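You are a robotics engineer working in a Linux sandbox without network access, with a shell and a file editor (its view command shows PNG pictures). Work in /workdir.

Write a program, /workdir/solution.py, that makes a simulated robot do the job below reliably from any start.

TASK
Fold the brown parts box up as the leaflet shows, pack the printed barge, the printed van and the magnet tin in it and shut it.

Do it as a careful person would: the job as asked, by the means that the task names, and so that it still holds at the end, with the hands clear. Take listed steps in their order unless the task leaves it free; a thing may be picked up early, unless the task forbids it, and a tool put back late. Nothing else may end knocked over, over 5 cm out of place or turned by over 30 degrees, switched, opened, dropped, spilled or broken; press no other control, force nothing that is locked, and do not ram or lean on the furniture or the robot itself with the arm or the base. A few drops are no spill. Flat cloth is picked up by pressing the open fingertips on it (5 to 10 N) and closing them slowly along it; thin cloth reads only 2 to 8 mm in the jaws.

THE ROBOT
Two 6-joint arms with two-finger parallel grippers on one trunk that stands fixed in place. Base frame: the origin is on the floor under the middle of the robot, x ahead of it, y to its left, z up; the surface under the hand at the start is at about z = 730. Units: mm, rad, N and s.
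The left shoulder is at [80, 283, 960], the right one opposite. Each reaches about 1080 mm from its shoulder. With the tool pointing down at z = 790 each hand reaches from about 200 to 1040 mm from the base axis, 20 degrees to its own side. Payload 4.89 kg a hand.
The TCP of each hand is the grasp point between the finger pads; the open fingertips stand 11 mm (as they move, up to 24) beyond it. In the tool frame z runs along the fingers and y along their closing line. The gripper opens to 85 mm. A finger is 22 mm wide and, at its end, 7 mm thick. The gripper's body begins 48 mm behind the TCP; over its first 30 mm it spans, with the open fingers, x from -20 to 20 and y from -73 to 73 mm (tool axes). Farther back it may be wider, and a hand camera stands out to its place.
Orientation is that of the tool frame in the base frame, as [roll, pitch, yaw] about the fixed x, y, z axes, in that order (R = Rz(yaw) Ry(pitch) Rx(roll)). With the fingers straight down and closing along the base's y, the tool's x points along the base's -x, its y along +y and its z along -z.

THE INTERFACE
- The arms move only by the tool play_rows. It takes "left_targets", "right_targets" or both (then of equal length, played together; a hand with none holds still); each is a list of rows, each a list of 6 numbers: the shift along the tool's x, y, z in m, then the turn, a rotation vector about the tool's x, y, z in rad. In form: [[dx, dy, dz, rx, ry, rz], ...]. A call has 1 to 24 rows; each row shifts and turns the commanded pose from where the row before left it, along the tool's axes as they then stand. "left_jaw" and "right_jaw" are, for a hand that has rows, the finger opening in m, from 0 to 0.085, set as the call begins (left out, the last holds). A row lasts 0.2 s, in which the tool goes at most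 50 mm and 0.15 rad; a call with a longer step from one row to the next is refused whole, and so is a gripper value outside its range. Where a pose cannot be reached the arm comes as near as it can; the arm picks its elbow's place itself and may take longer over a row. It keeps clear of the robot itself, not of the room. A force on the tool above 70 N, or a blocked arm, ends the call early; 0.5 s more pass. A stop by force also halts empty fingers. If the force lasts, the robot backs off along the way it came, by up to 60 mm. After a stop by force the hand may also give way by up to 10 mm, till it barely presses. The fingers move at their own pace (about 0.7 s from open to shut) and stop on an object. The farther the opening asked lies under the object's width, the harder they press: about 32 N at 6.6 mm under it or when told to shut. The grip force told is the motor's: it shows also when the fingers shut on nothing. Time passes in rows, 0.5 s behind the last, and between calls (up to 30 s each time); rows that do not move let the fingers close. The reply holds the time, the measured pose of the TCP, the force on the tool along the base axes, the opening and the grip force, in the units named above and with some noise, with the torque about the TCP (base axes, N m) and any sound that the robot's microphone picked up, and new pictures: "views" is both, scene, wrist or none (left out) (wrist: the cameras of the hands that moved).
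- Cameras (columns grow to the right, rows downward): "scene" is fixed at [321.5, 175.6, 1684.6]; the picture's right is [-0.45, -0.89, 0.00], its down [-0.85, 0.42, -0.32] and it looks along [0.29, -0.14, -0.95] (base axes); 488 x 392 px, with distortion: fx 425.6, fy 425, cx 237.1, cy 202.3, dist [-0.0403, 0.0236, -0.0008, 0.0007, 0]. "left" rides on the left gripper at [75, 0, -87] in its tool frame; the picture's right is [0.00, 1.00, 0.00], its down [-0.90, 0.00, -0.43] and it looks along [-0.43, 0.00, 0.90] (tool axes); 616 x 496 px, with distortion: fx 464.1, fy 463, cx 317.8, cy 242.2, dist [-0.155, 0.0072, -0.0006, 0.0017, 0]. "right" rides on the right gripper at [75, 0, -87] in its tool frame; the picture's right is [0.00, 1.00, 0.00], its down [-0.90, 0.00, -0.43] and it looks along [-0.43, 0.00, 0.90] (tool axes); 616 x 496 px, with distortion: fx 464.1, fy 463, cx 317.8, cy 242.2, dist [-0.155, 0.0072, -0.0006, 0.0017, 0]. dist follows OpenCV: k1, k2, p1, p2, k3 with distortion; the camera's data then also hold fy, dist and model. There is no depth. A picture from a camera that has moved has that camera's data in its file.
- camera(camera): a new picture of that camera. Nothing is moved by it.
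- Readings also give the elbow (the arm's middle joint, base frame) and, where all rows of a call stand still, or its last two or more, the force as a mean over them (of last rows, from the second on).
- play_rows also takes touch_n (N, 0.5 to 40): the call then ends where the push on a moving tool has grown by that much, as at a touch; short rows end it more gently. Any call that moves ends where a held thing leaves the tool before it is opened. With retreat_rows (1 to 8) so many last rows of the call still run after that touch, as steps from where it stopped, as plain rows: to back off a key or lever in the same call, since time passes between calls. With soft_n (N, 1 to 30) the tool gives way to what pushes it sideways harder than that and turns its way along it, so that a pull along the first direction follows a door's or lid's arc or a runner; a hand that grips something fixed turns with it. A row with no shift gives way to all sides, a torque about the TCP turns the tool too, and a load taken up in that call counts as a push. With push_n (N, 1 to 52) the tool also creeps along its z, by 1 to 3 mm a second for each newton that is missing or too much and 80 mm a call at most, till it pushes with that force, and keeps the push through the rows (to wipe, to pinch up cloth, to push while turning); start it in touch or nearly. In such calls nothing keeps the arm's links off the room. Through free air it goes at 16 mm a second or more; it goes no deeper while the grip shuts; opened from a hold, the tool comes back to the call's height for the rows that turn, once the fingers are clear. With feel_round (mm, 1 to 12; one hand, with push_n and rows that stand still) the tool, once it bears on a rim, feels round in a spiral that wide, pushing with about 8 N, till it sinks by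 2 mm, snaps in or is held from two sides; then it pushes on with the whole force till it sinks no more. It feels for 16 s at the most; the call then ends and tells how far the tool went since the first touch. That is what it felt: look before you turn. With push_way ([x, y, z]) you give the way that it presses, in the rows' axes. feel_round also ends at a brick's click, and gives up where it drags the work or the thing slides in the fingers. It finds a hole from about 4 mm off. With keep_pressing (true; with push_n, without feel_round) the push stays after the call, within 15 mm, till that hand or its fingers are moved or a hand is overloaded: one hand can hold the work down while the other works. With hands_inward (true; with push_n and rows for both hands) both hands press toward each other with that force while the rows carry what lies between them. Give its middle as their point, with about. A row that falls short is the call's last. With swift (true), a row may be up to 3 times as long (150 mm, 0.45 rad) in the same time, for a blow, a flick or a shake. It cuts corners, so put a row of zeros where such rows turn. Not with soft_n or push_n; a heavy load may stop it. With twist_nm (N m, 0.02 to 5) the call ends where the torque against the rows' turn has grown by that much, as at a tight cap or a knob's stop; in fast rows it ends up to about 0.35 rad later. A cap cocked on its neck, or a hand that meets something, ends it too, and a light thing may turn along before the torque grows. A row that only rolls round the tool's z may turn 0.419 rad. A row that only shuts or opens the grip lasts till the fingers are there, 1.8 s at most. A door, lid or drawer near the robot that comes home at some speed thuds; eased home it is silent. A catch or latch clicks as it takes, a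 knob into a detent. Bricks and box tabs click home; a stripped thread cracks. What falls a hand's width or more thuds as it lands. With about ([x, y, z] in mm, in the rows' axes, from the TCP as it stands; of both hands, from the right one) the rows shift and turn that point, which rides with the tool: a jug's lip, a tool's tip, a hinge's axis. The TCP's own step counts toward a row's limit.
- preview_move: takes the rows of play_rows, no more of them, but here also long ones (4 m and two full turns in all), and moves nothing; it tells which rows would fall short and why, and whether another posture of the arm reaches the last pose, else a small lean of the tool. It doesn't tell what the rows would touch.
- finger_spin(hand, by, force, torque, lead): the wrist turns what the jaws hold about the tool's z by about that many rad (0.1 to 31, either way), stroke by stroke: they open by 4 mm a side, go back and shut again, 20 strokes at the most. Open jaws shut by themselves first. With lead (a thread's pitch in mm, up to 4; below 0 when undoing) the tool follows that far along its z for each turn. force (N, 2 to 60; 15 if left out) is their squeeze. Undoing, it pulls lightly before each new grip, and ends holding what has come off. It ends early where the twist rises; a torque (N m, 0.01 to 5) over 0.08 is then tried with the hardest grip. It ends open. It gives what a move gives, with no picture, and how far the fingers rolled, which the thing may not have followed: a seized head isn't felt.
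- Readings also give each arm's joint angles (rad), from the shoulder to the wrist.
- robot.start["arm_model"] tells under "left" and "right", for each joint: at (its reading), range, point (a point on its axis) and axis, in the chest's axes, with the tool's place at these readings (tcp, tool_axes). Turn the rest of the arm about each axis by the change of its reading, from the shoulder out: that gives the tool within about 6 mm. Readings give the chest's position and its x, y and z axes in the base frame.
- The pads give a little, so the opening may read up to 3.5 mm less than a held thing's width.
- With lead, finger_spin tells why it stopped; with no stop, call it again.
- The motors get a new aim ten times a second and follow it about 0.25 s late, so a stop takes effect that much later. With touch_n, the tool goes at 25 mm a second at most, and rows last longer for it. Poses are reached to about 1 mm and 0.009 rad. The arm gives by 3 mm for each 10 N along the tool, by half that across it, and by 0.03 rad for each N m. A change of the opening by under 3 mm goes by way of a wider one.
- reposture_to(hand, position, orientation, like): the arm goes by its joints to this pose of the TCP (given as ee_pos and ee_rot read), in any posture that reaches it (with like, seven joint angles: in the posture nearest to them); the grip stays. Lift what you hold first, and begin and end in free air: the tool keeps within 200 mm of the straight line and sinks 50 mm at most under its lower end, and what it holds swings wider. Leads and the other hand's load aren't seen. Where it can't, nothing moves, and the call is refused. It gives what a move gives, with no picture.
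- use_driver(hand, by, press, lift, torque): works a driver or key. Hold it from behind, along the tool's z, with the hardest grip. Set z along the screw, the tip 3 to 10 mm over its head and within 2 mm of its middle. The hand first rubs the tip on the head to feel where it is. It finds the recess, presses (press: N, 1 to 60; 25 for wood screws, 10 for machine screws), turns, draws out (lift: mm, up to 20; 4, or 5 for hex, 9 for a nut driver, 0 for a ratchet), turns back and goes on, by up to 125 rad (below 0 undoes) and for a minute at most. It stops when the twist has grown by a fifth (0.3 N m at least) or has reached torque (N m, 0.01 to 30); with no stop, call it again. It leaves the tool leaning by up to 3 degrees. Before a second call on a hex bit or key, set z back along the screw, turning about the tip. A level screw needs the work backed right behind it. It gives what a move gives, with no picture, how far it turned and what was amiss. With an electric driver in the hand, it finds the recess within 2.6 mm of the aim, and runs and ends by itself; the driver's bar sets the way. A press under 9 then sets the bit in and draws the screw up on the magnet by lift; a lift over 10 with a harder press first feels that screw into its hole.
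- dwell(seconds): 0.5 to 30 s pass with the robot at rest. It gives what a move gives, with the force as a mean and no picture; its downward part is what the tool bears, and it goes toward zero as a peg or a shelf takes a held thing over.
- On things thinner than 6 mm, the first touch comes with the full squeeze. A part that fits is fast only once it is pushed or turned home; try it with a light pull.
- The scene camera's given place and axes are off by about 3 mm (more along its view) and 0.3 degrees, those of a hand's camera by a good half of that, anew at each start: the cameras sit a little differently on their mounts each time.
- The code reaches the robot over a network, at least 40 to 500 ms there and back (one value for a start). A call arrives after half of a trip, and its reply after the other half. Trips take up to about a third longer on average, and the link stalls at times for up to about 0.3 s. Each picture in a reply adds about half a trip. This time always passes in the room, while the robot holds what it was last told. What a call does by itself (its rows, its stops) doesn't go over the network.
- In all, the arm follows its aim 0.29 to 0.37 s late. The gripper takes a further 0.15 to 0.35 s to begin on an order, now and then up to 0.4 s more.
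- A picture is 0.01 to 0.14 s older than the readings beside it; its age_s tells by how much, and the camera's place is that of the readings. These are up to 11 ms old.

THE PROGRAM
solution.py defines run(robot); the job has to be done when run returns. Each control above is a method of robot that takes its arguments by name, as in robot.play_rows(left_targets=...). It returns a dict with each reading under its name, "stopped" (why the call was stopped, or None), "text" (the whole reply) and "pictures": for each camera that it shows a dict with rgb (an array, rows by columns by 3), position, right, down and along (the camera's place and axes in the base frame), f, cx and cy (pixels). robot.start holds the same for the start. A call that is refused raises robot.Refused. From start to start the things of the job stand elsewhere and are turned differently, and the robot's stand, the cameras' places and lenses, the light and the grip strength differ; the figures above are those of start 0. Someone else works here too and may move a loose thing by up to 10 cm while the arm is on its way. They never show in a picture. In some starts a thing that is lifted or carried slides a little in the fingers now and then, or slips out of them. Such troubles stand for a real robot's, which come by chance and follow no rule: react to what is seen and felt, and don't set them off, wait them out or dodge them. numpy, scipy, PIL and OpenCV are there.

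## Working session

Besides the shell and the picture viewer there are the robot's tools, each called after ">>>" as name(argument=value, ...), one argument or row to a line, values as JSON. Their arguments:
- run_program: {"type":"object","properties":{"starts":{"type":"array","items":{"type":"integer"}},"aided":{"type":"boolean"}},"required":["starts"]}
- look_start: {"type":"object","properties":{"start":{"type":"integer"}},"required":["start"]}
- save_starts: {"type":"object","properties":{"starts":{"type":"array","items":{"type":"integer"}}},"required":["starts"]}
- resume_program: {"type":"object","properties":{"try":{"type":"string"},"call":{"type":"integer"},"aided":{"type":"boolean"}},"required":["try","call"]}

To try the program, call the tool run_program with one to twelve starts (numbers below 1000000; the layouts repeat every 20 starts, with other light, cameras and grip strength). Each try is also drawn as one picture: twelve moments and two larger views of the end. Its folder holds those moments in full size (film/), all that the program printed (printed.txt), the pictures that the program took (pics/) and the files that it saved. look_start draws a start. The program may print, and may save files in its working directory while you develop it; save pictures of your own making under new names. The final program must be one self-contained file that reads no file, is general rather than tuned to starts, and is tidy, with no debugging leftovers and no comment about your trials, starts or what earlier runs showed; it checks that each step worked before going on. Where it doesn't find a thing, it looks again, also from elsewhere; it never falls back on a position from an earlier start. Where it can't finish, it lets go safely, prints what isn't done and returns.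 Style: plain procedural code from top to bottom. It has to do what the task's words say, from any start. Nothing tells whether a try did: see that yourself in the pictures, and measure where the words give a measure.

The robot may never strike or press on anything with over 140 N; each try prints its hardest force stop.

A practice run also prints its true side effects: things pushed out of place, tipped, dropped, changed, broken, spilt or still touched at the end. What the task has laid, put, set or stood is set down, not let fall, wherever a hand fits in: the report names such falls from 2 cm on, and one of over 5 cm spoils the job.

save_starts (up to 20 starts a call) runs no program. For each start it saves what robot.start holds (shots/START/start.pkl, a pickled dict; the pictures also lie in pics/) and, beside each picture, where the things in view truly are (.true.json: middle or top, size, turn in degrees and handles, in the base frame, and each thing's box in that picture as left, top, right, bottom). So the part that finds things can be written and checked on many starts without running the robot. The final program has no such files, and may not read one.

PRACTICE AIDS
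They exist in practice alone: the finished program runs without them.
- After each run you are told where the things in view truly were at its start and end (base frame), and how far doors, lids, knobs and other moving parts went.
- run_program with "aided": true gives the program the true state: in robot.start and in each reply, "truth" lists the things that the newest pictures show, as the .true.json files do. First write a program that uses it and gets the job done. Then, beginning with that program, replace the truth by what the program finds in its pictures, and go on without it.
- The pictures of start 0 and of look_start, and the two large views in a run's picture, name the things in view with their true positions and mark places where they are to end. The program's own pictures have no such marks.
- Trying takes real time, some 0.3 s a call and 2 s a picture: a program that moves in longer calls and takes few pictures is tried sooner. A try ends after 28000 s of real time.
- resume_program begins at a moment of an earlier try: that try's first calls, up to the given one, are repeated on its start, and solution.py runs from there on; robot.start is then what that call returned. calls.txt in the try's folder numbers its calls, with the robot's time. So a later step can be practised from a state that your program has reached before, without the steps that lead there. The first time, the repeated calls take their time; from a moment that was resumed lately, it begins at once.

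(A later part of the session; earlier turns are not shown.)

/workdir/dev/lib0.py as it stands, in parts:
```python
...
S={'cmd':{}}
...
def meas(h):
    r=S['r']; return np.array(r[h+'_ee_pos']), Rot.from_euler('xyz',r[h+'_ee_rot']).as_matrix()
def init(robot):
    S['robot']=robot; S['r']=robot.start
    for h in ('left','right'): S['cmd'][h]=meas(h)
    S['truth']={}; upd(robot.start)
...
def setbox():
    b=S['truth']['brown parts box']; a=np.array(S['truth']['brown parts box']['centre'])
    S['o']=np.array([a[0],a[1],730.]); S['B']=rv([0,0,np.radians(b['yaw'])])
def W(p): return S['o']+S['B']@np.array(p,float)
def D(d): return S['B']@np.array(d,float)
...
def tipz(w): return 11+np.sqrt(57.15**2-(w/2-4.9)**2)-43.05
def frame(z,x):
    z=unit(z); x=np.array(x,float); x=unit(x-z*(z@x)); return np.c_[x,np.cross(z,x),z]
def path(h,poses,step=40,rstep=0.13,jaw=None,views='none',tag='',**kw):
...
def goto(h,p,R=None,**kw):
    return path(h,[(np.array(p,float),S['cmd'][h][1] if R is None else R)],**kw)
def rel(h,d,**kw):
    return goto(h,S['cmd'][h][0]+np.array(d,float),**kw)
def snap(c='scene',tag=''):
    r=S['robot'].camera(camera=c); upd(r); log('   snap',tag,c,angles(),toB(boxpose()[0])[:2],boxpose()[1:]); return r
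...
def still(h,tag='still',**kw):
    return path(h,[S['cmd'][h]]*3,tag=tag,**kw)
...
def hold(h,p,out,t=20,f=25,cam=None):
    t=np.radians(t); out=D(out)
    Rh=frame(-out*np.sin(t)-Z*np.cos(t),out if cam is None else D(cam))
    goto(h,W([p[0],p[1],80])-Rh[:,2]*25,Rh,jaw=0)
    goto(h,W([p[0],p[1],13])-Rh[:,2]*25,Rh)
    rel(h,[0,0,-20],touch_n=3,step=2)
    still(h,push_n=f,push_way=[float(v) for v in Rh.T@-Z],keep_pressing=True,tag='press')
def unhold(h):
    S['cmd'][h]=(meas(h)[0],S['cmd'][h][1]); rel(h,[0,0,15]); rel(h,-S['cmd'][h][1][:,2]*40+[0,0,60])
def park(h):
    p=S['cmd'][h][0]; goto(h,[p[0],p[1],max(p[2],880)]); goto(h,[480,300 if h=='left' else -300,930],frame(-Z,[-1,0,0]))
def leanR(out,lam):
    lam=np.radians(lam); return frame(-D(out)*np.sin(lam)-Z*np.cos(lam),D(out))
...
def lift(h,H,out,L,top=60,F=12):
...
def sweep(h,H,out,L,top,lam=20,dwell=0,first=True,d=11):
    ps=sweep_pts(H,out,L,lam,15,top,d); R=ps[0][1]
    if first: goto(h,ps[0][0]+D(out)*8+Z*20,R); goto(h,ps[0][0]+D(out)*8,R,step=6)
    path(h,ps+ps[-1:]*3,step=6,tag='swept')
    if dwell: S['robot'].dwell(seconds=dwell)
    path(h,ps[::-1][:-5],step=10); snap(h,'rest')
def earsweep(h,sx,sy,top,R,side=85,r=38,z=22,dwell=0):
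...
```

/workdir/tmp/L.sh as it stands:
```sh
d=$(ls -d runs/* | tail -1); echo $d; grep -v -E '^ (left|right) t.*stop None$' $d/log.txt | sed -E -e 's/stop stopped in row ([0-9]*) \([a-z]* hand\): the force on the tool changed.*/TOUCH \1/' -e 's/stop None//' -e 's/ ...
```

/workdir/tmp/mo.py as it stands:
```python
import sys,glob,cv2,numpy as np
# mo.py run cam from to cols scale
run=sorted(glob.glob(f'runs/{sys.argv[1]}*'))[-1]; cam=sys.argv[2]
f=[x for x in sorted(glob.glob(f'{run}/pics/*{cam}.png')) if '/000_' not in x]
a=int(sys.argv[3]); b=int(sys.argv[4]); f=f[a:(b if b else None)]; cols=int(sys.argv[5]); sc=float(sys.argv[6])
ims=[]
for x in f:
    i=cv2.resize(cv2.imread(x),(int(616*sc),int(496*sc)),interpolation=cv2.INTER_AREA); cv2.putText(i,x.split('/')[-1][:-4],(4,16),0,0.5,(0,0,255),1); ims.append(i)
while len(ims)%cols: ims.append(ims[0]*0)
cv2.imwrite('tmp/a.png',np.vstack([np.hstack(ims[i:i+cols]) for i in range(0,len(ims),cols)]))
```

```bash
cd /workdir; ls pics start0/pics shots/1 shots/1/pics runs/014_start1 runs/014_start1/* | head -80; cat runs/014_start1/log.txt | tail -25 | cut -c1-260
```

```text
runs/014_start1/calls.txt
runs/014_start1/film.png
runs/014_start1/log.txt
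runs/014_start1/printed.txt
runs/014_start1/solution.py

pics:

runs/014_start1:
calls.txt
film.png
log.txt
printed.txt
solution.py

shots/1:
pics
start.pkl

shots/1/pics:
000_left.json
000_left.png
000_left.true.json
000_right.json
000_right.png
000_right.true.json
000_scene.json
000_scene.png
000_scene.true.json

start0/pics:
000_left.json
000_left.png
000_right.json
000_right.png
000_scene.json
000_scene.png
 right t 156.8 tcpB [ 62.8 -30.3  34.7] err [ -3.3   0.6 -10.9] rerr 0.006 F [-0.2  0.5  1.1] oF [-3.1 -1.  24.4] op 0.0 stop None
 right t 158.5 tcpB [ 68.5 -26.2  34.4] err [ -3.6   0.6 -11.2] rerr 0.004 F [-0.1  1.1  0.2] oF [-3.3 -0.1 25.1] op 0.0 stop None
 right t 161.4 tcpB [ 55.4 -81.2  34.8] err [ -3.   -0.5 -10.8] rerr 0.004 F [-0.2  0.8  0. ] oF [-3.3 -1.  25. ] op 0.0 stop None
 right t 162.7 tcpB [ 54.8 -79.2  85.4] err [ -2.    1.3 -10.2] rerr 0.005 F [ 0.3  0.4 -0.1] oF [-2.  -0.2 23.9] op 0.0 stop None
   snap rest right bw=0 fw=0 iw=-0 lbe=93 lfe=93 ls=77 l=-0 rbe=-10 rfe=90 rs=80 wt=0 [2.1 2.2] (-46.0, 0)
 right t 165.0 tcpB [122.6  80.   82.7] err [ -3.4   1.3 -12.9] rerr 0.008 F [0.3 0.4 0.2] oF [-4.  -1.1 25.1] op 0.0 stop None
 right t 170.7 tcpB [63.1 26.5 35.1] err [ -3.    0.4 -10.5] rerr 0.004 F [ 0.4 -0.3  1.1] oF [-2.9 -0.7 25.1] op 0.0 stop None
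 right t 172.4 tcpB [69.1 22.2 34.4] err [ -3.    0.3 -11.2] rerr 0.004 F [-0.4  1.3 -1.1] oF [-3.6 -0.4 24.2] op 0.0 stop None
 right t 175.3 tcpB [55.  76.3 34.1] err [ -3.2  -0.1 -11.5] rerr 0.006 F [ 1.1 -0.3  0.9] oF [-2.8 -0.9 24.5] op 0.0 stop None
 right t 176.7 tcpB [55.5 75.1 84.4] err [ -3.7  -1.3 -11.2] rerr 0.004 F [ 0.8 -0.6  0.1] oF [-2.  -0.  24.2] op 0.0 stop None
   snap rest right bw=0 fw=0 lbe=93 lfe=93 ls=77 l=-0 rbe=93 rfe=90 rlw=-0 rs=78 wt=0 [2.1 2.2] (-46.0, 0)
 right t 178.8 tcpB [136.6  77.3 134.1] err [ -1.4  -0.5 -11.5] rerr 0.004 F [-0.4  0.1  0. ] oF [-2.7 -0.3 23.7] op 0.0 stop None
 right t 179.9 tcpB [135.3  77.6 138.9] err [ -2.1   0.6 -11.1] rerr 0.004 F [-0.3 -0.1  0.3] oF [-1.7 -0.6 24.4] op 0.0 stop None
 right t 184.6 tcpB [ 153.5 -261.4  189.1] err [ -3.4  -1.  -10.9] rerr 0.004 F [ 0.4 -0.3 -1.2] oF [-1.1 -0.7 23.9] op 0.0 stop None
 left t 185.7 tcpB [-25.    0.3  31. ] err [ -0.1   0.3 -12.3] rerr 0.005 F [-0.6  0.4  0.5] oF [ 0.2 -0.3  0.3] op 0.0 stop None
 left t 187.3 tcpB [-45.5  -0.7 127.8] err [ -1.2  -0.1 -10.1] rerr 0.006 F [ 0.3 -0.3  0.5] oF [ 0.4  0.6 -0.2] op 0.0 stop None
   snap  scene bw=0 fw=0 iw=-0 lbe=93 lfe=93 ls=77 l=-0 rbe=93 rfe=90 rs=78 wt=0 [2.1 2.2] (-46.0, 0)
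 left t 191.2 tcpB [-0.9 23.3 91.5] err [ -1.5  -0.2 -10.2] rerr 0.007 F [-1.1 -0.5 -0.4] oF [-0.6 -0.3 -0.2] op 0.0 stop None
 left t 192.6 tcpB [ 0.1 24.8 28.7] err [ 0.3  0.2 -6. ] rerr 0.006 F [-3.6 -0.3 11.8] oF [-0.9  0.6 -0.3] op 0.0 stop None
 left t 193.8 tcpB [ 0.2 25.1 29. ] err [ 0.6  0.3 14.3] rerr 0.007 F [0.5 0.6 3.8] oF [ 0.  -0.3 -0.1] op 0.0 stop stopped in row 2 (left hand): the force on the tool changed by as much as was asked; the commanded pose now lies on the row's line, as far along
press left t 195.3 tcpB [ 0.1 25.2 28.5] err [ 0.   0.1 -0.5] rerr 0.008 F [-4.8 -1.8 23.2] oF [ 0.9  0.1 -0.5] op 0.0 stop None
 right t 198.3 tcpB [  -1.9 -174.7  138.5] err [ -4.7  -1.9 -11.5] rerr 0.003 F [-0.6 -0.4 -0.2] oF [-4.7 -1.6 25.6] op 0.0 stop None
 right t 199.6 tcpB [  -2.2 -176.3   83.2] err [ -4.6  -1.4 -11.3] rerr 0.004 F [0.3 0.6 0.4] oF [-5.2 -1.5 26. ] op 0.0 stop None
 right t 201.1 tcpB [  -1.8 -176.9   23.9] err [-4.8 -2.1 -9.6] rerr 0.011 F [-0.5 -1.1 -0.5] oF [-1.2 -1.4  3.5] op 0.0 stop stopped in row 2 (right hand): the force on the tool passed its limit at 70 N (the readings are from after the stop); the commanded po
   snap  right bw=0 fw=-0 iw=-0 lbe=93 lfe=93 ls=77 l=-0 rbe=93 rfe=90 rs=78 wt=0 [2.8 2.9] (-46.0, 0)
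```

View /workdir/start0/pics/000_scene.png

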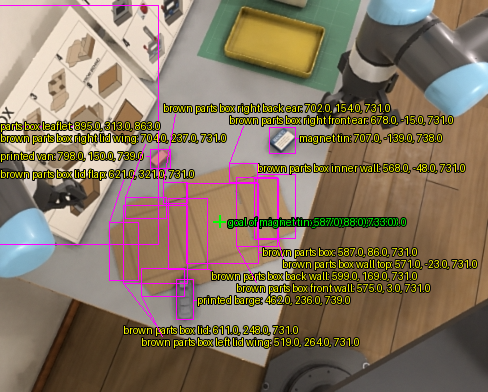

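```bash
cd /workdir; grep -n -E 'right t|left t' runs/014_start1/log.txt | sed -E 's/ +/ /g' | cut -c1-130 | head -70; grep -m1 'commanded pose now' runs/014_start1/log.txt | cut -c100-700
```

```text
1: left t 2.7 tcpB [-34.4 -0.3 101.5] err [-1.5 1.1 -0.2] rerr 0.006 F [ 0.3 -1. -0.2] oF [ 0.3 0.3 -1.2] op 0.0 stop None
2: left t 4.1 tcpB [-33.3 -0.5 32.9] err [-0.9 0.2 -1.8] rerr 0.006 F [0.2 0.5 0.2] oF [ 0.2 -0.2 0.6] op 0.0 stop None
3: left t 5.9 tcpB [-33.2 -0.2 29. ] err [-0.6 0.3 14.3] rerr 0.003 F [0.9 0.9 1. ] oF [-0.1 0.3 -0.5] op 0.0 stop stopped in row 
4:press left t 7.4 tcpB [-33.3 -0.4 28.5] err [-0.2 0. -0.5] rerr 0.008 F [-3.5 -1.9 22.6] oF [0.2 0.5 0.3] op 0.0 stop None
5: right t 11.9 tcpB [141.9 -0.6 95.3] err [-0.8 0. 0.8] rerr 0.006 F [-0.8 -0.1 0. ] oF [-5.5 -1.1 25.9] op 0.0 stop None
6: right t 13.2 tcpB [142.4 -0.3 33.7] err [-0.3 -0.1 0.2] rerr 0.004 F [-0.1 0.2 -0.5] oF [-4.1 -1.2 25.3] op 0.0 stop None
7: right t 16.6 tcpB [141.7 0.2 24.3] err [-0.4 0.7 5.8] rerr 0.004 F [ 0.9 -0.3 0.3] oF [-2.3 -1.2 26.3] op 0.0 stop stopped in r
8: right t 17.7 tcpB [141.7 0.1 24.1] err [-0.1 0. 0.8] rerr 0.002 F [ 0.4 -0.3 1. ] oF [-2.6 -1.5 25.6] op 0.0 stop None
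9:edge right t 20.0 tcpB [137.1 -0.4 24. ] err [ 1.5 -2.1 0.7] rerr 0.009 F [ 7. -0.2 1.1] oF [-4.1 -1.3 25.8] op 0.0 stop None
10:edge right t 21.7 tcpB [136.9 -0.4 24. ] err [ 2.8 -3.4 0.7] rerr 0.014 F [12.7 -1.7 0.4] oF [-2.8 -1.5 25.7] op 0.0 stop None
11:lifted right t 25.8 tcpB [117.2 -0.6 62.1] err [ 2.2 -3.1 3.1] rerr 0.011 F [ 8.5 -0.3 8.7] oF [-3.1 -1. 26. ] op 0.0 stop None
12: right t 27.6 tcpB [150.1 -0.5 58.5] err [-0.2 -0.5 -0.5] rerr 0.003 F [ 0.5 0.5 -0.5] oF [-3.4 -0.9 26.4] op 0.0 stop None
14: right t 29.3 tcpB [148.5 -0.6 49.4] err [ 0.1 -1. 0. ] rerr 0.006 F [-0.2 0.6 0.7] oF [-4. -0.8 26.6] op 0.0 stop None
15: right t 31.0 tcpB [148.3 -0.5 29.1] err [ 0.1 -0.8 -0.3] rerr 0.004 F [-0. 0.1 -0.3] oF [-3.1 -1. 24.7] op 0.0 stop None
16:swept right t 36.7 tcpB [73. -0.4 42. ] err [ 1.8 -2.5 4.1] rerr 0.008 F [ 8.9 -3.5 6.9] oF [-3.9 -0.7 25.5] op 0.0 stop None
17:swept right t 37.8 tcpB [72.6 -0.4 41.5] err [ 1.6 -2.2 3.6] rerr 0.007 F [ 8.9 -1.8 5.9] oF [-3.8 -0.6 25.6] op 0.0 stop None
18: right t 47.8 tcpB [127.1 -0.1 43.1] err [ 0.7 -0.8 0.2] rerr 0.003 F [-0.6 0.4 0.4] oF [-3.5 -1.1 25.6] op 0.0 stop None
20: right t 49.7 tcpB [126.6 -2.7 111.5] err [-1.5 -2.3 -1.4] rerr 0.004 F [-0.2 0.9 0.3] oF [-3.5 -0.6 25.9] op 0.0 stop None
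21: left t 50.8 tcpB [-33.3 -0.4 31.9] err [ -0.1 -0.1 -11.5] rerr 0.006 F [-0.4 0.2 -0.2] oF [ 0.1 -0.4 0.5] op 0.0 stop None
22: left t 52.3 tcpB [-53.9 -2.1 126.2] err [ -1.7 -0.9 -11.8] rerr 0.004 F [ 0. -0.4 -0.1] oF [ 0.6 0.6 -0.2] op 0.0 stop None
23: left t 53.4 tcpB [-53.7 -1.4 138.7] err [ -1.1 -0.6 -11.3] rerr 0.005 F [ 0. -1. 0.3] oF [0.1 0.1 0.4] op 0.0 stop None
24: left t 55.9 tcpB [-275.3 159. 187. ] err [ 1.1 -0.5 -13. ] rerr 0.008 F [ 0.3 -1. -0.1] oF [-0.9 0.2 -0.1] op 0.0 stop None
25: right t 57.4 tcpB [27.4 -1. 99.4] err [-0.8 -0.6 -2.3] rerr 0.005 F [-0.3 0.3 1. ] oF [ 0.1 -0.1 -0.3] op 0.0 stop None
26: right t 58.7 tcpB [28.8 -3. 33.5] err [-1.3 -3. -1.2] rerr 0.006 F [-0. 0.6 0.2] oF [-0.1 0.4 -0.4] op 0.0 stop None
27: right t 60.5 tcpB [28.3 -2.5 29.2] err [-1.2 -2.3 14.5] rerr 0.004 F [0.3 0.5 0.7] oF [ 0.1 -0.2 1. ] op 0.0 stop stopped in r
28:press right t 62.0 tcpB [28.5 -2.2 28.5] err [ 0.3 0.1 -0.7] rerr 0.008 F [-2.4 -5.2 23.8] oF [ 0.1 -0.4 -0.9] op 0.0 stop None
29: left t 64.5 tcpB [-143.6 -0.2 81.8] err [ -0.9 0.7 -12.7] rerr 0.004 F [-1. 0.3 -0.1] oF [-3.6 -5.8 25.3] op 0.0 stop None
30: left t 65.8 tcpB [-142.5 -0.3 24. ] err [-0.2 -0.2 -9.5] rerr 0.008 F [-1.5 -0.6 6.2] oF [-4.1 -4.7 23.9] op 0.0 stop None
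31: left t 67.0 tcpB [-142.6 0.5 23.8] err [0.3 0.4 5.3] rerr 0.008 F [ 1. 1.1 -0.7] oF [-3.6 -5.9 24.8] op 0.0 stop stopped in ro
32: left t 68.2 tcpB [-141.7 -0.1 23.9] err [ 0.2 -1.1 1.1] rerr 0.008 F [-0.7 -0.6 3. ] oF [-2.6 -4.6 23.3] op 0.0 stop None
33:edge left t 70.7 tcpB [-137. 0.2 23.8] err [-1.6 1.9 1. ] rerr 0.008 F [-11.6 1.3 8.6] oF [-0.6 -3.8 23.3] op 0.0 stop None
34:lifted left t 74.8 tcpB [-116.1 0.4 61.9] err [-0.4 1. 3. ] rerr 0.007 F [-10.7 0.2 10.2] oF [ 3.6 -2.1 23.4] op 0.0 stop None
35: left t 76.5 tcpB [-150.6 0.2 58.7] err [ 0.8 -0.6 -0.2] rerr 0.009 F [ 0.7 -0.8 0. ] oF [ 2.8 -2. 23.9] op 0.0 stop None
37: left t 78.2 tcpB [-146.3 -0.1 49.2] err [ 0.9 -1. -0.2] rerr 0.007 F [-0.2 -0.1 -0.4] oF [ 3. -2.6 25.3] op 0.0 stop None
38: left t 79.9 tcpB [-146.1 -0.1 29.6] err [ 1. -1.2 0.2] rerr 0.007 F [-0.4 0.5 0.2] oF [ 1.8 -3. 24.4] op 0.0 stop None
39:swept left t 85.6 tcpB [-70.2 -0.2 41.3] err [-0.3 0.1 3.4] rerr 0.010 F [-11.5 1.9 7.3] oF [ 3.9 -1.8 23.8] op 0.0 stop None
40:swept left t 86.7 tcpB [-69.7 -0.1 40.8] err [ 0.1 -0.2 2.9] rerr 0.011 F [-10.3 1.2 6.4] oF [ 2.4 -2.5 24.2] op 0.0 stop None
41: left t 96.6 tcpB [-124. 0.2 43.6] err [ 1.5 -1.4 0.7] rerr 0.011 F [ 0.6 0.8 -0.2] oF [ 3.9 -1.6 23.4] op 0.0 stop None
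43: left t 98.4 tcpB [-123.6 -0. 114.3] err [ 1.6 -1.8 1.4] rerr 0.012 F [-0.4 1.1 -0.1] oF [ 3.9 -2.4 23.8] op 0.0 stop None
44: left t 100.0 tcpB [-126. -81.2 97.2] err [0.2 0.3 1.6] rerr 0.007 F [-0.4 -0.1 1.1] oF [ 2.4 -2.4 24.5] op 0.0 stop None
45: left t 105.7 tcpB [-63.9 -28.6 45.9] err [ 0.9 -1.3 0.3] rerr 0.006 F [0.2 0.5 0.3] oF [ 2.9 -1.6 24.3] op 0.0 stop None
46: left t 107.4 tcpB [-69.9 -24.8 45.2] err [ 0.6 -1.6 -0.4] rerr 0.006 F [ 1.3 -0.7 1.1] oF [ 3.2 -1.6 24.1] op 0.0 stop None
47: left t 110.4 tcpB [-55.6 -79. 45.5] err [ 0.8 -1.4 -0.1] rerr 0.007 F [-0.2 0.6 0.8] oF [ 2. -2.2 24.8] op 0.0 stop None
48: left t 111.7 tcpB [-56.2 -79.6 94.9] err [ 0. -1.3 -0.7] rerr 0.007 F [ 0.3 0. -0.1] oF [ 2.7 -1.8 24.7] op 0.0 stop None
50: left t 114.1 tcpB [-124.7 80.1 96.2] err [-0.3 -1.7 0.6] rerr 0.006 F [-0.6 0.2 0.1] oF [ 3.3 -1.9 25.7] op 0.0 stop None
51: left t 119.8 tcpB [-63.6 28.5 45.8] err [ 1.4 -1.3 0.2] rerr 0.006 F [-0.1 0.8 -0.4] oF [ 2.4 -0.7 24.9] op 0.0 stop None
52: left t 121.5 tcpB [-68.7 23.8 45.5] err [ 1.7 -2.1 -0.1] rerr 0.006 F [-0.1 0.3 0.5] oF [ 2.2 -1. 24. ] op 0.0 stop None
53: left t 124.4 tcpB [-55.5 77.6 46.1] err [ 0.4 -2. 0.5] rerr 0.005 F [-0.9 -0.1 -0.5] oF [ 3.1 -1.6 24.9] op 0.0 stop None
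54: left t 125.6 tcpB [-55.7 78.2 96.6] err [ 0.6 -1.4 1. ] rerr 0.006 F [-0. 0.1 -0.2] oF [ 1.8 -1.3 24.2] op 0.0 stop None
56: left t 127.4 tcpB [-55.7 77.3 151.1] err [ 0. -2. 1.1] rerr 0.006 F [ 1.2 0.5 -0.3] oF [ 3.3 -1.1 23.2] op 0.0 stop None
57: left t 129.7 tcpB [-274.8 158.9 198.6] err [ 1.4 -0.9 -1.4] rerr 0.010 F [-0.7 -0.4 -0.2] oF [ 2. -1.5 24.1] op 0.0 stop None
58: right t 130.8 tcpB [27. -2.1 33. ] err [ -2.9 1.7 -10.5] rerr 0.005 F [ 0.7 -0.4 0.2] oF [ 0.7 -0.3 0.1] op 0.0 stop None
59: right t 132.3 tcpB [ 47.1 -2.9 129.2] err [-3.4 1.1 -8.9] rerr 0.004 F [-0.4 0.1 -0.6] oF [ 0.1 -0.3 0.4] op 0.0 stop None
60: right t 133.4 tcpB [ 47.1 -2.4 140.8] err [-3. 1.5 -9.2] rerr 0.006 F [-0.2 -0.1 0.1] oF [-0.4 -0.4 -0.2] op 0.0 stop None
61: right t 138.1 tcpB [ 153.8 -259.8 189.2] err [ -2.1 -0.1 -10.8] rerr 0.002 F [-0.7 -0.2 -0.6] oF [ 0.3 -0.3 0.5] op 0.0 stop N
62: left t 140.6 tcpB [-25. 0.2 100. ] err [ 1.9 -1.7 -1.7] rerr 0.006 F [0.1 0.1 0.1] oF [-0.1 0.4 0.6] op 0.0 stop None
63: left t 141.9 tcpB [-25.6 -0.4 32.3] err [ 1. -1.7 -2.4] rerr 0.004 F [-0.8 -0. -0.6] oF [ 0.6 0.6 -0.4] op 0.0 stop None
64: left t 143.6 tcpB [-25.2 -0. 29.2] err [ 1.6 -1.7 14.5] rerr 0.004 F [ 0.2 -0.6 1.3] oF [ 0.6 0.4 -0.3] op 0.0 stop stopped in
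65:press left t 145.1 tcpB [-25.2 0.1 28.4] err [ 0. 0.1 -0.8] rerr 0.011 F [-4.4 -1.1 22.5] oF [-0.6 -0.6 -0.6] op 0.0 stop None
66: right t 149.8 tcpB [148. -90.9 138.3] err [ -2.1 0.8 -11.7] rerr 0.006 F [ 0.8 0.4 -0.3] oF [-3.9 -1.3 25.2] op 0.0 stop None
67: right t 151.1 tcpB [123.7 -83.3 84.3] err [ -2.7 0.3 -11.3] rerr 0.006 F [ 0.4 -0.1 -0.4] oF [-3.4 -2. 25.1] op 0.0 stop None
68: right t 156.8 tcpB [ 62.8 -30.3 34.7] err [ -3.3 0.6 -10.9] rerr 0.006 F [-0.2 0.5 1.1] oF [-3.1 -1. 24.4] op 0.0 stop None
69: right t 158.5 tcpB [ 68.5 -26.2 34.4] err [ -3.6 0.6 -11.2] rerr 0.004 F [-0.1 1.1 0.2] oF [-3.3 -0.1 25.1] op 0.0 stop None
70: right t 161.4 tcpB [ 55.4 -81.2 34.8] err [ -3. -0.5 -10.8] rerr 0.004 F [-0.2 0.8 0. ] oF [-3.3 -1. 25. ] op 0.0 stop None
71: right t 162.7 tcpB [ 54.8 -79.2 85.4] err [ -2. 1.3 -10.2] rerr 0.005 F [ 0.3 0.4 -0.1] oF [-2. -0.2 23.9] op 0.0 stop None
73: right t 165.0 tcpB [122.6 80. 82.7] err [ -3.4 1.3 -12.9] rerr 0.008 F [0.3 0.4 0.2] oF [-4. -1.1 25.1] op 0.0 stop None
74: right t 170.7 tcpB [63.1 26.5 35.1] err [ -3. 0.4 -10.5] rerr 0.004 F [ 0.4 -0.3 1.1] oF [-2.9 -0.7 25.1] op 0.0 stop None
75: right t 172.4 tcpB [69.1 22.2 34.4] err [ -3. 0.3 -11.2] rerr 0.004 F [-0.4 1.3 -1.1] oF [-3.6 -0.4 24.2] op 0.0 stop None
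76: right t 175.3 tcpB [55. 76.3 34.1] err [ -3.2 -0.1 -11.5] rerr 0.006 F [ 1.1 -0.3 0.9] oF [-2.8 -0.9 24.5] op 0.0 stop None
77: right t 176.7 tcpB [55.5 75.1 84.4] err [ -3.7 -1.3 -11.2] rerr 0.004 F [ 0.8 -0.6 0.1] oF [-2. -0. 24.2] op 0.0 stop None
-0.5] op 0.0 stop stopped in row 5 (left hand): the force on the tool changed by as much as was asked; the commanded pose now lies on the row's line, as far along as the tool got
```

```bash
cd /workdir; python3 - <<'E'
s=open('dev/lib0.py').read()
s=s.replace("""    S['cmd'][h]=(meas(h)[0],S['cmd'][h][1]); rel(h,[0,0,15]); rel(h,-S['cmd'][h][1][:,2]*40+[0,0,60])""",
"""    S['cmd'][h]=(meas(h)[0],S['cmd'][h][1]); rel(h,[0,0,22]); sync(h); rel(h,-S['cmd'][h][1][:,2]*40+[0,0,60])
def sync(h): S['cmd'][h]=(meas(h)[0],S['cmd'][h][1])""")
open('dev/lib0.py','w').write(s)
E
cat > dev/e4.py <<'E'
def run(robot):
    init(robot); setbox()
    hold('left',[-20,0],[-1,0,0],t=30)
    lift('right',[81.5,0],[1,0,0],45)
    sweep('right',[81.5,0],[1,0,0],45,152,dwell=5); rel('right',Z*70)
    R=leanR([1,0,0],10)
    earsweep('right',1,-1,162,R,side=78,z=16); earsweep('right',1,1,162,R,side=78,z=16)
    unhold('left'); park('left'); snap(); setbox()
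    hold('right',[15,0],[1,0,0],t=30)
    lift('left',[-81.5,0],[-1,0,0],45)
    sweep('left',[-81.5,0],[-1,0,0],45,152,dwell=5); rel('left',Z*70)
    R=leanR([-1,0,0],10)
    earsweep('left',-1,-1,162,R,side=78,z=16); earsweep('left',-1,1,162,R,side=78,z=16)
    rel('left',D([-60,0,30])); unhold('right'); park('right'); snap(); setbox()
    hold('left',[0,30],[0,1,0],t=30)
    goto('right',W([0,-170,150]),leanR([0,-1,0],0)); snap('right'); setbox()
    lift('right',[0,-110],[0,-1,0],46,top=70,F=9); snap('right','rest'); snap()
E
cat dev/lib0.py dev/e4.py > solution.py
```

```text
(no output)
```

>>> run_program(
  starts=[1],
  aided=true,
)

```text
start 1: the program ran to its end; ended at 198 s after 92 calls; force stops 0; side effects: order box is still touched; picture: runs/015_start1/film.png
truly, at the start (base frame, mm): brown parts box middle [558.0, -9.0, 731.0], turned -46.0 degrees; printed barge middle [360.0, 94.0, 739.0], turned 172.0 degrees; brown parts box inside top [559.0, -7.0, 733.0], turned -46.0 degrees; printed van middle [674.0, -198.0, 739.0], turned -97.0 degrees; magnet tin middle [844.0, -260.0, 738.0], turned -115.0 degrees; parts box leaflet middle [838.0, 245.0, 863.0], turned -44.0 degrees; brown parts box lid flap middle [729.0, 157.0, 731.0], turned to 0.0 degrees (shut 90.0, open 0.0); brown parts box left lid wing middle [613.0, 174.0, 731.0], turned to 0.0 degrees (shut 90.0, open 0.0); brown parts box lid middle [676.0, 105.0, 731.0], turned to -0.0 degrees (shut 90.0, open 0.0); brown parts box left back ear middle [546.0, 124.0, 731.0], turned to 0.0 degrees (shut 90.0, open 0.0); brown parts box right lid wing middle [742.0, 39.0, 731.0], turned to 0.0 degrees (shut 90.0, open 0.0); brown parts box back wall middle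 [619.0, 50.0, 731.0], turned to -0.0 degrees (shut 90.0, open 0.0); brown parts box right front ear middle [568.0, -144.0, 731.0], turned to -0.0 degrees (shut 90.0, open 0.0); brown parts box right back ear middle [690.0, -25.0, 731.0], turned to 0.0 degrees (shut 90.0, open 0.0); brown parts box left side middle [486.0, 66.0, 731.0], turned to 0.0 degrees (shut 90.0, open 0.0); brown parts box right side middle [630.0, -83.0, 731.0], turned to 0.0 degrees (shut 90.0, open 0.0)
truly, at the end (base frame, mm): brown parts box middle [563.0, -8.0, 731.0], turned -46.0 degrees; printed barge middle [360.0, 94.0, 739.0], turned 172.0 degrees; brown parts box inside top [564.0, -7.0, 733.0], turned -46.0 degrees; printed van middle [674.0, -198.0, 739.0], turned -97.0 degrees; magnet tin middle [844.0, -260.0, 738.0], turned -115.0 degrees; brown parts box back wall middle [624.0, 51.0, 731.0], turned to 0.2 degrees (shut 90.0, open 0.0); brown parts box left back ear middle [562.0, 76.0, 759.0], turned to 92.4 degrees (shut 90.0, open 0.0); brown parts box right back ear middle [647.0, -13.0, 759.0], turned to 91.2 degrees (shut 90.0, open 0.0); brown parts box inner wall middle [467.0, -100.0, 744.0], turned to 6.3 degrees (shut 90.0, open 0.0); brown parts box wall top middle [483.0, -84.0, 733.0], turned to 19.7 degrees (shut 90.0, open 0.0); brown parts box left side middle [503.0, 55.0, 754.0], turned to 77.7 degrees (shut 90.0, open 0.0); brown parts box right side middle [623.0, -70.0, 754.0], turned to 76.7 degrees (shut 90.0, open 0.0); brown parts box front wall middle [502.0, -66.0, 732.0], turned to 0.2 degrees (shut 90.0, open 0.0); brown parts box left front ear middle [482.0, -5.0, 760.0], turned to 93.1 degrees (shut 90.0, open 0.0); brown parts box right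 front ear middle [562.0, -90.0, 760.0], turned to 90.5 degrees (shut 90.0, open 0.0); brown parts box lid middle [681.0, 105.0, 732.0], turned to -0.1 degrees (shut 90.0, open 0.0)
truly, parts that move: brown parts box lid flap turns from 90 (shut) to 0 (open) degrees: 0 at the start, 0 to 0 on the way, -0 at the end; brown parts box left lid wing turns from 90 (shut) to 0 (open) degrees: 0 at the start, 0 to 0 on the way, 0 at the end; brown parts box lid turns from 90 (shut) to 0 (open) degrees: -0 at the start, -0.1 to -0 on the way, -0.1 at the end; brown parts box left back ear turns from 90 (shut) to 0 (open) degrees: 0 at the start, -25.3 to 169.7 on the way, 92.4 at the end; brown parts box right lid wing turns from 90 (shut) to 0 (open) degrees: 0 at the start, 0 to 0 on the way, -0 at the end; brown parts box back wall turns from 90 (shut) to 0 (open) degrees: -0 at the start, -0 to 0.2 on the way, 0.2 at the end; brown parts box right front ear turns from 90 (shut) to 0 (open) degrees: -0 at the start, -21.7 to 166.7 on the way, 90.5 at the end; brown parts box right back ear turns from 90 (shut) to 0 (open) degrees: 0 at the start, -21.7 to 168 on the way, 91.2 at the end
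```

```bash
cd /workdir; sh tmp/L.sh 170 | tail -14; tail -12 runs/015_start1/calls.txt | cut -c1-120; ls runs/015_start1/pics | tail -5; python3 tmp/mo.py 015 right -3 0 3 0.7
```

```text
swept [-70.7 -0.2 41.1] F [-8.1 -0.5 7.1] oF [ 1.6 -1.2 25.6] 
 snap rest left lbe=-11 lfe=-11 ls=85 rbe=91 rfe=90 rs=77 [2.1 0.7] (-46.0, 0)
 snap rest left lbe=-11 lfe=93 ls=77 rbe=91 rfe=90 rs=77 [2.1 0.7] (-46.0, 0)
 snap rest left lbe=92 lfe=93 ls=78 rbe=91 rfe=90 rs=77 [2.1 0.7] (-46.0, 0)
 snap scene lbe=92 lfe=93 ls=78 rbe=91 rfe=90 rs=77 [2.1 0.7] (-46.0, 0)
 [-0.4 40.9 29.2] F [ 0. -0.4 0.6] oF [-0.1 0.4 -0.1] TOUCH 4
press [ 0.1 40.9 28.4] F [-6.4 -3.5 25.5] oF [0.5 1. 0.2] 
 snap right lbe=92 lfe=93 ls=78 rbe=91 rfe=90 rs=77 [0.7 0.7] (-46.0, 0)
 [ 0.4 -171.1 24.1] F [-0.9 -0.9 0.6] oF [-5.2 -3.1 24.7] TOUCH 14
edge [ -0.3 -166.8 23.9] F [ 1.8 -10.5 7.4] oF [-3.9 -1.4 24.3] 
lifted [ -0.4 -139.5 66.3] F [ 1. -8.3 10.3] oF [-4.1 2.8 24.2] 
 snap rest right iw=6 lbe=92 lfe=93 ls=78 rbe=91 rfe=90 rs=77 wt=20 [0.7 2.1] (-46.0, 0)
 snap rest right iw=6 lbe=92 lfe=93 ls=78 rbe=91 rfe=90 rs=77 wt=20 [0.7 2.1] (-46.0, 0)
 snap scene iw=6 lbe=92 lfe=93 ls=78 rbe=91 rfe=90 rs=77 wt=20 [0.7 2.1] (-46.0, 0)
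81 180.3 s play_rows
82 180.7 s camera
83 182.1 s play_rows
84 183.4 s play_rows
85 187.0 s play_rows
86 188.1 s play_rows
87 190.4 s play_rows
88 194.9 s play_rows
89 196.7 s play_rows
90 196.9 s camera
91 197.4 s camera
92 197.8 s camera
114_right.png
115_right.json
115_right.png
116_scene.json
116_scene.png
```

View /workdir/tmp/a.png

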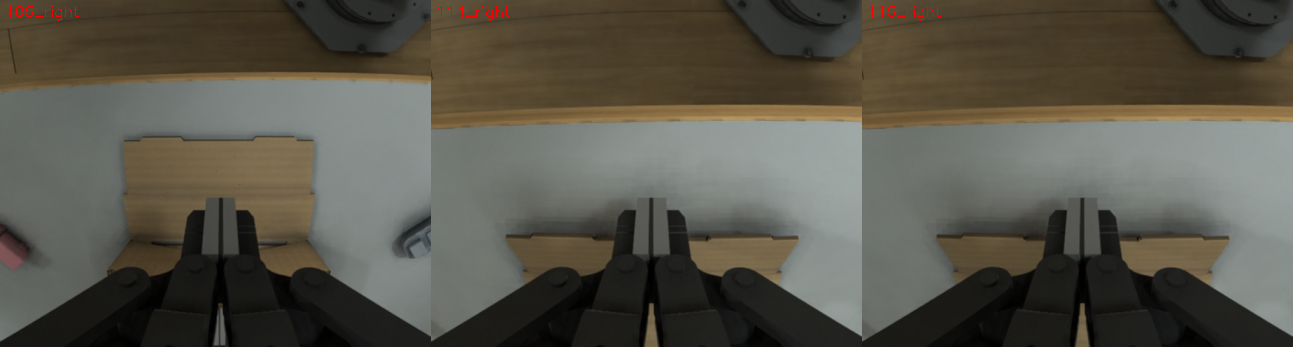

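```bash
cd /workdir; cat >> dev/lib0.py <<'E'

def E(a): a=np.radians(a); return np.array([np.cos(a),np.sin(a)])
def jawR(lam,sgn=1):
    # fingers close along box y, tool leans to the front by lam
    l=np.radians(lam); return frame(D([0,np.sin(l),-np.cos(l)]),D([sgn,0,0]))
def rollpose(al,be,lam,w,s,sgn=1):
    T=45*E(al)+6.7*E(al+be/2); e=E(al+be); n=E(al+be+90)
    up=E(90-lam); inw=E(180-lam)
    poly=np.array([(0,0),(6.5,0),(12,6),(13,17),(14,25)])   # (back, up) from the pad's tip corner
    P=poly[:,:1]*inw+poly[:,1:]*up
    if al+be<100-lam:
        c=T+43*e-1.5*n-P[3]
    else:
        k=np.argmax(P[:3]@n); sk=s+(P[k]-P[1])@e
        c=T+sk*e-1.5*n-P[k]
    c=c-inw*w/2+up*tipz(w)
    return W([0,-61.5-c[0],1.5+c[1]]),jawR(lam,sgn)
def uz(u,z,lam,w,sgn=1):
    # outer pad's tip corner at (u,z)
    c=np.array([u,z])+E(180-lam)*w/2+E(90-lam)*tipz(w)
    return W([0,-61.5-c[0],1.5+c[1]]),jawR(lam,sgn)
E
cat > dev/e5.py <<'E'
def run(robot):
    init(robot); snap(); setbox(); h='right'; w=30; sg=1
    rel(h,Z*60)
    p,R=rollpose(0,26,0,w,26,sg)
    goto(h,p+D([0,-10,50]),R,jaw=w); goto(h,p+D([0,-10,0]),R,step=6)
    for st in [[(0,26,0),(4,33,0),(10,42,0),(20,50,5)],[(30,57,10),(40,63,15),(50,70,20)],[(60,75,25),(70,80,30),(80,85,30),(88,90,30)]]:
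        ps=[rollpose(a,b,l,w,26,sg) for a,b,l in st]
        path(h,ps+ps[-1:]*2,step=6,tag=str(st[-1])); snap(h)
    for u,z,l in [(1.5,33,25),(1.5,26,12),(1.5,20,0)]:
        path(h,[uz(u,z,l,w,sg)]*3,step=5,tag=str((u,z,l))); snap(h)
    path(h,[uz(1.5,19,0,20,sg)]*3,jaw=20,tag='20'); snap(h)
    path(h,[uz(1.5,18,0,10,sg)]*4,jaw=0,tag='0'); snap(h)
    still(h,jaw=25); snap(h); rel(h,Z*90); snap(h); snap()
E
cat dev/lib0.py dev/e5.py > solution.py
```

```text
(no output)
```

>>> resume_program(
  try="015_start1",
  call=92,
  aided=true,
)

```text
start 1: the program crashed; ended at 199 s after 1 calls; force stops 0; side effects: order box is still touched; picture: runs/016_start1/film.png
truly, at the start (base frame, mm): brown parts box middle [558.0, -9.0, 731.0], turned -46.0 degrees; printed barge middle [360.0, 94.0, 739.0], turned 172.0 degrees; brown parts box inside top [559.0, -7.0, 733.0], turned -46.0 degrees; printed van middle [674.0, -198.0, 739.0], turned -97.0 degrees; magnet tin middle [844.0, -260.0, 738.0], turned -115.0 degrees; parts box leaflet middle [838.0, 245.0, 863.0], turned -44.0 degrees; brown parts box lid flap middle [729.0, 157.0, 731.0], turned to 0.0 degrees (shut 90.0, open 0.0); brown parts box left lid wing middle [613.0, 174.0, 731.0], turned to 0.0 degrees (shut 90.0, open 0.0); brown parts box lid middle [676.0, 105.0, 731.0], turned to -0.0 degrees (shut 90.0, open 0.0); brown parts box left back ear middle [546.0, 124.0, 731.0], turned to 0.0 degrees (shut 90.0, open 0.0); brown parts box right lid wing middle [742.0, 39.0, 731.0], turned to 0.0 degrees (shut 90.0, open 0.0); brown parts box back wall middle [619.0, 50.0, 731.0], turned to -0.0 degrees (shut 90.0, open 0.0); brown parts box right front ear middle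 [568.0, -144.0, 731.0], turned to -0.0 degrees (shut 90.0, open 0.0); brown parts box right back ear middle [690.0, -25.0, 731.0], turned to 0.0 degrees (shut 90.0, open 0.0); brown parts box left side middle [486.0, 66.0, 731.0], turned to 0.0 degrees (shut 90.0, open 0.0); brown parts box right side middle [630.0, -83.0, 731.0], turned to 0.0 degrees (shut 90.0, open 0.0)
truly, at the end (base frame, mm): brown parts box middle [563.0, -8.0, 731.0], turned -46.0 degrees; printed barge middle [360.0, 94.0, 739.0], turned 172.0 degrees; brown parts box inside top [564.0, -7.0, 733.0], turned -46.0 degrees; printed van middle [674.0, -198.0, 739.0], turned -97.0 degrees; magnet tin middle [844.0, -260.0, 738.0], turned -115.0 degrees; brown parts box back wall middle [624.0, 51.0, 731.0], turned to 0.2 degrees (shut 90.0, open 0.0); brown parts box left back ear middle [562.0, 76.0, 759.0], turned to 92.4 degrees (shut 90.0, open 0.0); brown parts box right back ear middle [647.0, -13.0, 759.0], turned to 91.2 degrees (shut 90.0, open 0.0); brown parts box inner wall middle [467.0, -100.0, 744.0], turned to 6.3 degrees (shut 90.0, open 0.0); brown parts box wall top middle [483.0, -84.0, 733.0], turned to 19.7 degrees (shut 90.0, open 0.0); brown parts box left side middle [503.0, 55.0, 754.0], turned to 77.7 degrees (shut 90.0, open 0.0); brown parts box right side middle [623.0, -70.0, 754.0], turned to 76.7 degrees (shut 90.0, open 0.0); brown parts box front wall middle [502.0, -66.0, 732.0], turned to 0.2 degrees (shut 90.0, open 0.0); brown parts box left front ear middle [482.0, -5.0, 760.0], turned to 93.1 degrees (shut 90.0, open 0.0); brown parts box right front ear middle [562.0, -90.0, 760.0], turned to 90.5 degrees (shut 90.0, open 0.0); brown parts box lid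 middle [681.0, 105.0, 732.0], turned to -0.1 degrees (shut 90.0, open 0.0)
truly, parts that move: brown parts box lid flap turns from 90 (shut) to 0 (open) degrees: 0 at the start, 0 to 0 on the way, -0 at the end; brown parts box left lid wing turns from 90 (shut) to 0 (open) degrees: 0 at the start, 0 to 0 on the way, 0 at the end; brown parts box lid turns from 90 (shut) to 0 (open) degrees: -0 at the start, -0.1 to -0 on the way, -0.1 at the end; brown parts box left back ear turns from 90 (shut) to 0 (open) degrees: 0 at the start, -25.3 to 169.7 on the way, 92.4 at the end; brown parts box right lid wing turns from 90 (shut) to 0 (open) degrees: 0 at the start, 0 to 0 on the way, -0 at the end; brown parts box back wall turns from 90 (shut) to 0 (open) degrees: -0 at the start, -0 to 0.2 on the way, 0.2 at the end; brown parts box right front ear turns from 90 (shut) to 0 (open) degrees: -0 at the start, -21.7 to 166.7 on the way, 90.5 at the end; brown parts box right back ear turns from 90 (shut) to 0 (open) degrees: 0 at the start, -21.7 to 168 on the way, 91.2 at the end
Traceback (most recent call last):
  File "solution.py", line 162, in run
    init(robot); snap(); setbox(); h='right'; w=30; sg=1
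                 ~~~~^^
  File "solution.py", line 63, in snap
    r=S['robot'].camera(camera=c); upd(r); log('   snap',tag,c,angles(),toB(boxpose()[0])[:2],boxpose()[1:]); return r
                                                                        ~~~^^^^^^^^^^^^^^
  File "solution.py", line 32, in toB
    def toB(p): return S['B'].T@(np.array(p)-S['o'])
                       ~^^^^^
KeyError: 'B'
```

```bash
cd /workdir; sed -i 's/init(robot); snap(); setbox();/init(robot); setbox();/' dev/e5.py; cat dev/lib0.py dev/e5.py > solution.py
```

```text
(no output)
```

>>> resume_program(
  try="015_start1",
  call=92,
  aided=true,
)

```text
start 1: the program crashed; ended at 234 s after 23 calls; force stops 0; side effects: order box is still touched; order box inner is still touched; picture: runs/017_start1/film.png
truly, at the start (base frame, mm): brown parts box middle [558.0, -9.0, 731.0], turned -46.0 degrees; printed barge middle [360.0, 94.0, 739.0], turned 172.0 degrees; brown parts box inside top [559.0, -7.0, 733.0], turned -46.0 degrees; printed van middle [674.0, -198.0, 739.0], turned -97.0 degrees; magnet tin middle [844.0, -260.0, 738.0], turned -115.0 degrees; parts box leaflet middle [838.0, 245.0, 863.0], turned -44.0 degrees; brown parts box lid flap middle [729.0, 157.0, 731.0], turned to 0.0 degrees (shut 90.0, open 0.0); brown parts box left lid wing middle [613.0, 174.0, 731.0], turned to 0.0 degrees (shut 90.0, open 0.0); brown parts box lid middle [676.0, 105.0, 731.0], turned to -0.0 degrees (shut 90.0, open 0.0); brown parts box left back ear middle [546.0, 124.0, 731.0], turned to 0.0 degrees (shut 90.0, open 0.0); brown parts box right lid wing middle [742.0, 39.0, 731.0], turned to 0.0 degrees (shut 90.0, open 0.0); brown parts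 box back wall middle [619.0, 50.0, 731.0], turned to -0.0 degrees (shut 90.0, open 0.0); brown parts box right front ear middle [568.0, -144.0, 731.0], turned to -0.0 degrees (shut 90.0, open 0.0); brown parts box right back ear middle [690.0, -25.0, 731.0], turned to 0.0 degrees (shut 90.0, open 0.0); brown parts box left side middle [486.0, 66.0, 731.0], turned to 0.0 degrees (shut 90.0, open 0.0); brown parts box right side middle [630.0, -83.0, 731.0], turned to 0.0 degrees (shut 90.0, open 0.0)
truly, at the end (base frame, mm): brown parts box middle [563.0, -8.0, 731.0], turned -46.0 degrees; printed barge middle [360.0, 94.0, 739.0], turned 172.0 degrees; brown parts box inside top [564.0, -7.0, 733.0], turned -46.0 degrees; printed van middle [674.0, -198.0, 739.0], turned -97.0 degrees; magnet tin middle [844.0, -260.0, 738.0], turned -115.0 degrees; brown parts box inner wall middle [510.0, -59.0, 788.0], turned to 29.6 degrees (shut 90.0, open 0.0); brown parts box back wall middle [624.0, 50.0, 731.0], turned to 0.3 degrees (shut 90.0, open 0.0); brown parts box wall top middle [498.0, -70.0, 769.0], turned to 56.6 degrees (shut 90.0, open 0.0); brown parts box left back ear middle [564.0, 73.0, 756.0], turned to 92.4 degrees (shut 90.0, open 0.0); brown parts box right back ear middle [645.0, -11.0, 756.0], turned to 91.1 degrees (shut 90.0, open 0.0); brown parts box front wall middle [508.0, -61.0, 749.0], turned to 50.0 degrees (shut 90.0, open 0.0); brown parts box left front ear middle [483.0, -9.0, 756.0], turned to 89.6 degrees (shut 90.0, open 0.0); brown parts box right front ear middle [558.0, -89.0, 756.0], turned to 89.1 degrees (shut 90.0, open 0.0); brown parts box left side middle [505.0, 52.0, 754.0], turned to 86.0 degrees (shut 90.0, open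 0.0); brown parts box right side middle [621.0, -69.0, 754.0], turned to 85.1 degrees (shut 90.0, open 0.0); brown parts box lid middle [681.0, 104.0, 732.0], turned to -0.3 degrees (shut 90.0, open 0.0)
truly, parts that move: brown parts box lid flap turns from 90 (shut) to 0 (open) degrees: 0 at the start, 0 to 0 on the way, 0 at the end; brown parts box left lid wing turns from 90 (shut) to 0 (open) degrees: 0 at the start, 0 to 0 on the way, 0 at the end; brown parts box lid turns from 90 (shut) to 0 (open) degrees: -0 at the start, -0.3 to -0 on the way, -0.3 at the end; brown parts box left back ear turns from 90 (shut) to 0 (open) degrees: 0 at the start, 0 to 92.4 on the way, 92.4 at the end; brown parts box right lid wing turns from 90 (shut) to 0 (open) degrees: 0 at the start, 0 to 0 on the way, 0 at the end; brown parts box back wall turns from 90 (shut) to 0 (open) degrees: -0 at the start, -0 to 0.3 on the way, 0.3 at the end; brown parts box right front ear turns from 90 (shut) to 0 (open) degrees: -0 at the start, -0 to 112.7 on the way, 89.1 at the end; brown parts box right back ear turns from 90 (shut) to 0 (open) degrees: 0 at the start, 0 to 91.2 on the way, 91.1 at the end
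Traceback (most recent call last):
  File "solution.py", line 173, in run
    still(h,jaw=25); snap(h); rel(h,Z*90); snap(h); snap()
                              ~~~^^^^^^^^
  File "solution.py", line 61, in rel
    return goto(h,S['cmd'][h][0]+np.array(d,float),**kw)
  File "solution.py", line 59, in goto
    return path(h,[(np.array(p,float),S['cmd'][h][1] if R is None else R)],**kw)
  File "solution.py", line 53, in path
    if r['stopped'] and 'touch_n' not in kw: snap(h); raise RuntimeError(r['stopped'])
                                                      ^^^^^^^^^^^^^^^^^^^^^^^^^^^^^^^^
RuntimeError: stopped in row 3 (right hand): the held thing left the tool; the commanded pose is now the measured one
```

```bash
cd /workdir; sh tmp/L.sh 190 | tail -34
```

```text
runs/017_start1
(20, 50, 5) [ 0.3 -152.3 65.7] F [-0.5 -2.5 -0.1] oF [-2.6 3.1 23.4] op 29.6 
 snap right fw=17 iw=15 lbe=92 lfe=93 ls=78 rbe=91 rfe=90 rs=77 wt=40 [0. 0.] (-46.0, 0)
(50, 70, 20) [ 1.3 -108.1 82.6] F [ 0.6 -1.7 2.5] oF [-3.6 2.1 23.9] op 29.6 
 snap right fw=54 iw=15 lbe=92 lfe=93 ls=78 rbe=91 rfe=90 rs=77 wt=42 [0. 0.] (-46.0, 0)
(88, 90, 30) [ -0.3 -63.4 69.3] F [-0.1 -0.6 4.8] oF [-3. 4.1 24.1] op 30.5 
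 snap right fw=94 iw=16 lbe=92 lfe=109 ls=79 rbe=91 rfe=109 rs=79 wt=51 [0. 0.] (-46.0, 0)
(1.5, 33, 25) [ -0.4 -59.9 67.8] rerr 0.013 F [ 2. -3.1 9.2] oF [-2.7 1.6 26.6] op 31.0 
 snap right fw=93 iw=18 lbe=92 lfe=111 ls=81 rbe=91 rfe=112 rs=81 wt=59 [0. 0.] (-46.0, 0)
(1.5, 26, 12) [ -0.2 -52.1 64.5] rerr 0.021 F [ 1.2 -0.6 21.4] oF [-1.4 2. 25.6] op 33.5 
 snap right fw=92 iw=22 lbe=92 lfe=113 ls=89 rbe=91 rfe=113 rs=89 wt=75 [0. 0.] (-46.0, 0)
(1.5, 20, 0) [ -0.1 -43.7 58. ] rerr 0.014 F [-2.3 3.2 28.5] oF [-2. 1.7 25.2] op 43.5 
 snap right fw=91 iw=23 lbe=92 lfe=112 ls=92 rbe=91 rfe=112 rs=92 wt=80 [0. 0.] (-46.0, 0)
20 [ 0.1 -47.4 57.8] rerr 0.023 F [-2. 6.5 26.8] oF [-1.2 1.1 26.1] op 42.0 
 snap right fw=87 iw=28 lbe=92 lfe=105 ls=92 rbe=91 rfe=105 rs=92 wt=81 [0. 0.] (-46.0, 0)
0 [ -0.2 -51. 57.4] rerr 0.034 F [-1.3 11.5 27. ] oF [-0.7 1. 25.6] op 40.0 
 snap right fw=84 iw=45 lbe=92 lfe=98 ls=92 rbe=91 rfe=98 rs=92 wt=75 [0. 0.] (-46.0, 0)
still [ -0.2 -51.6 60.5] rerr 0.039 F [ 1.1 -0.8 5. ] oF [-1.6 0.5 25.6] op 24.4 
 snap right fw=91 iw=43 lbe=92 lfe=95 ls=89 rbe=91 rfe=94 rs=89 wt=81 [ 0.7 -0.7] (-46.0, 0)
 [ 0. -58.6 84.5] F [ 0.2 -0.5 0.9] oF [-3.3 4.7 22.9] op 28.1 stop stopped in row 3 (right hand): the held thing left the tool; the commanded pose is now the measured one
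 snap right fw=49 iw=30 lbe=92 lfe=90 ls=86 rbe=91 rfe=89 rs=85 wt=55 [0. 0.] (-46.0, 0)
```

```bash
cd /workdir; ls runs/017_start1/pics | grep right.png | tr '\n' ' '; python3 tmp/mo.py 017 right -10 0 4 0.55
```

```text
126_right.png 128_right.png 130_right.png 132_right.png 135_right.png 137_right.png 139_right.png 141_right.png 143_right.png 146_right.png 
```

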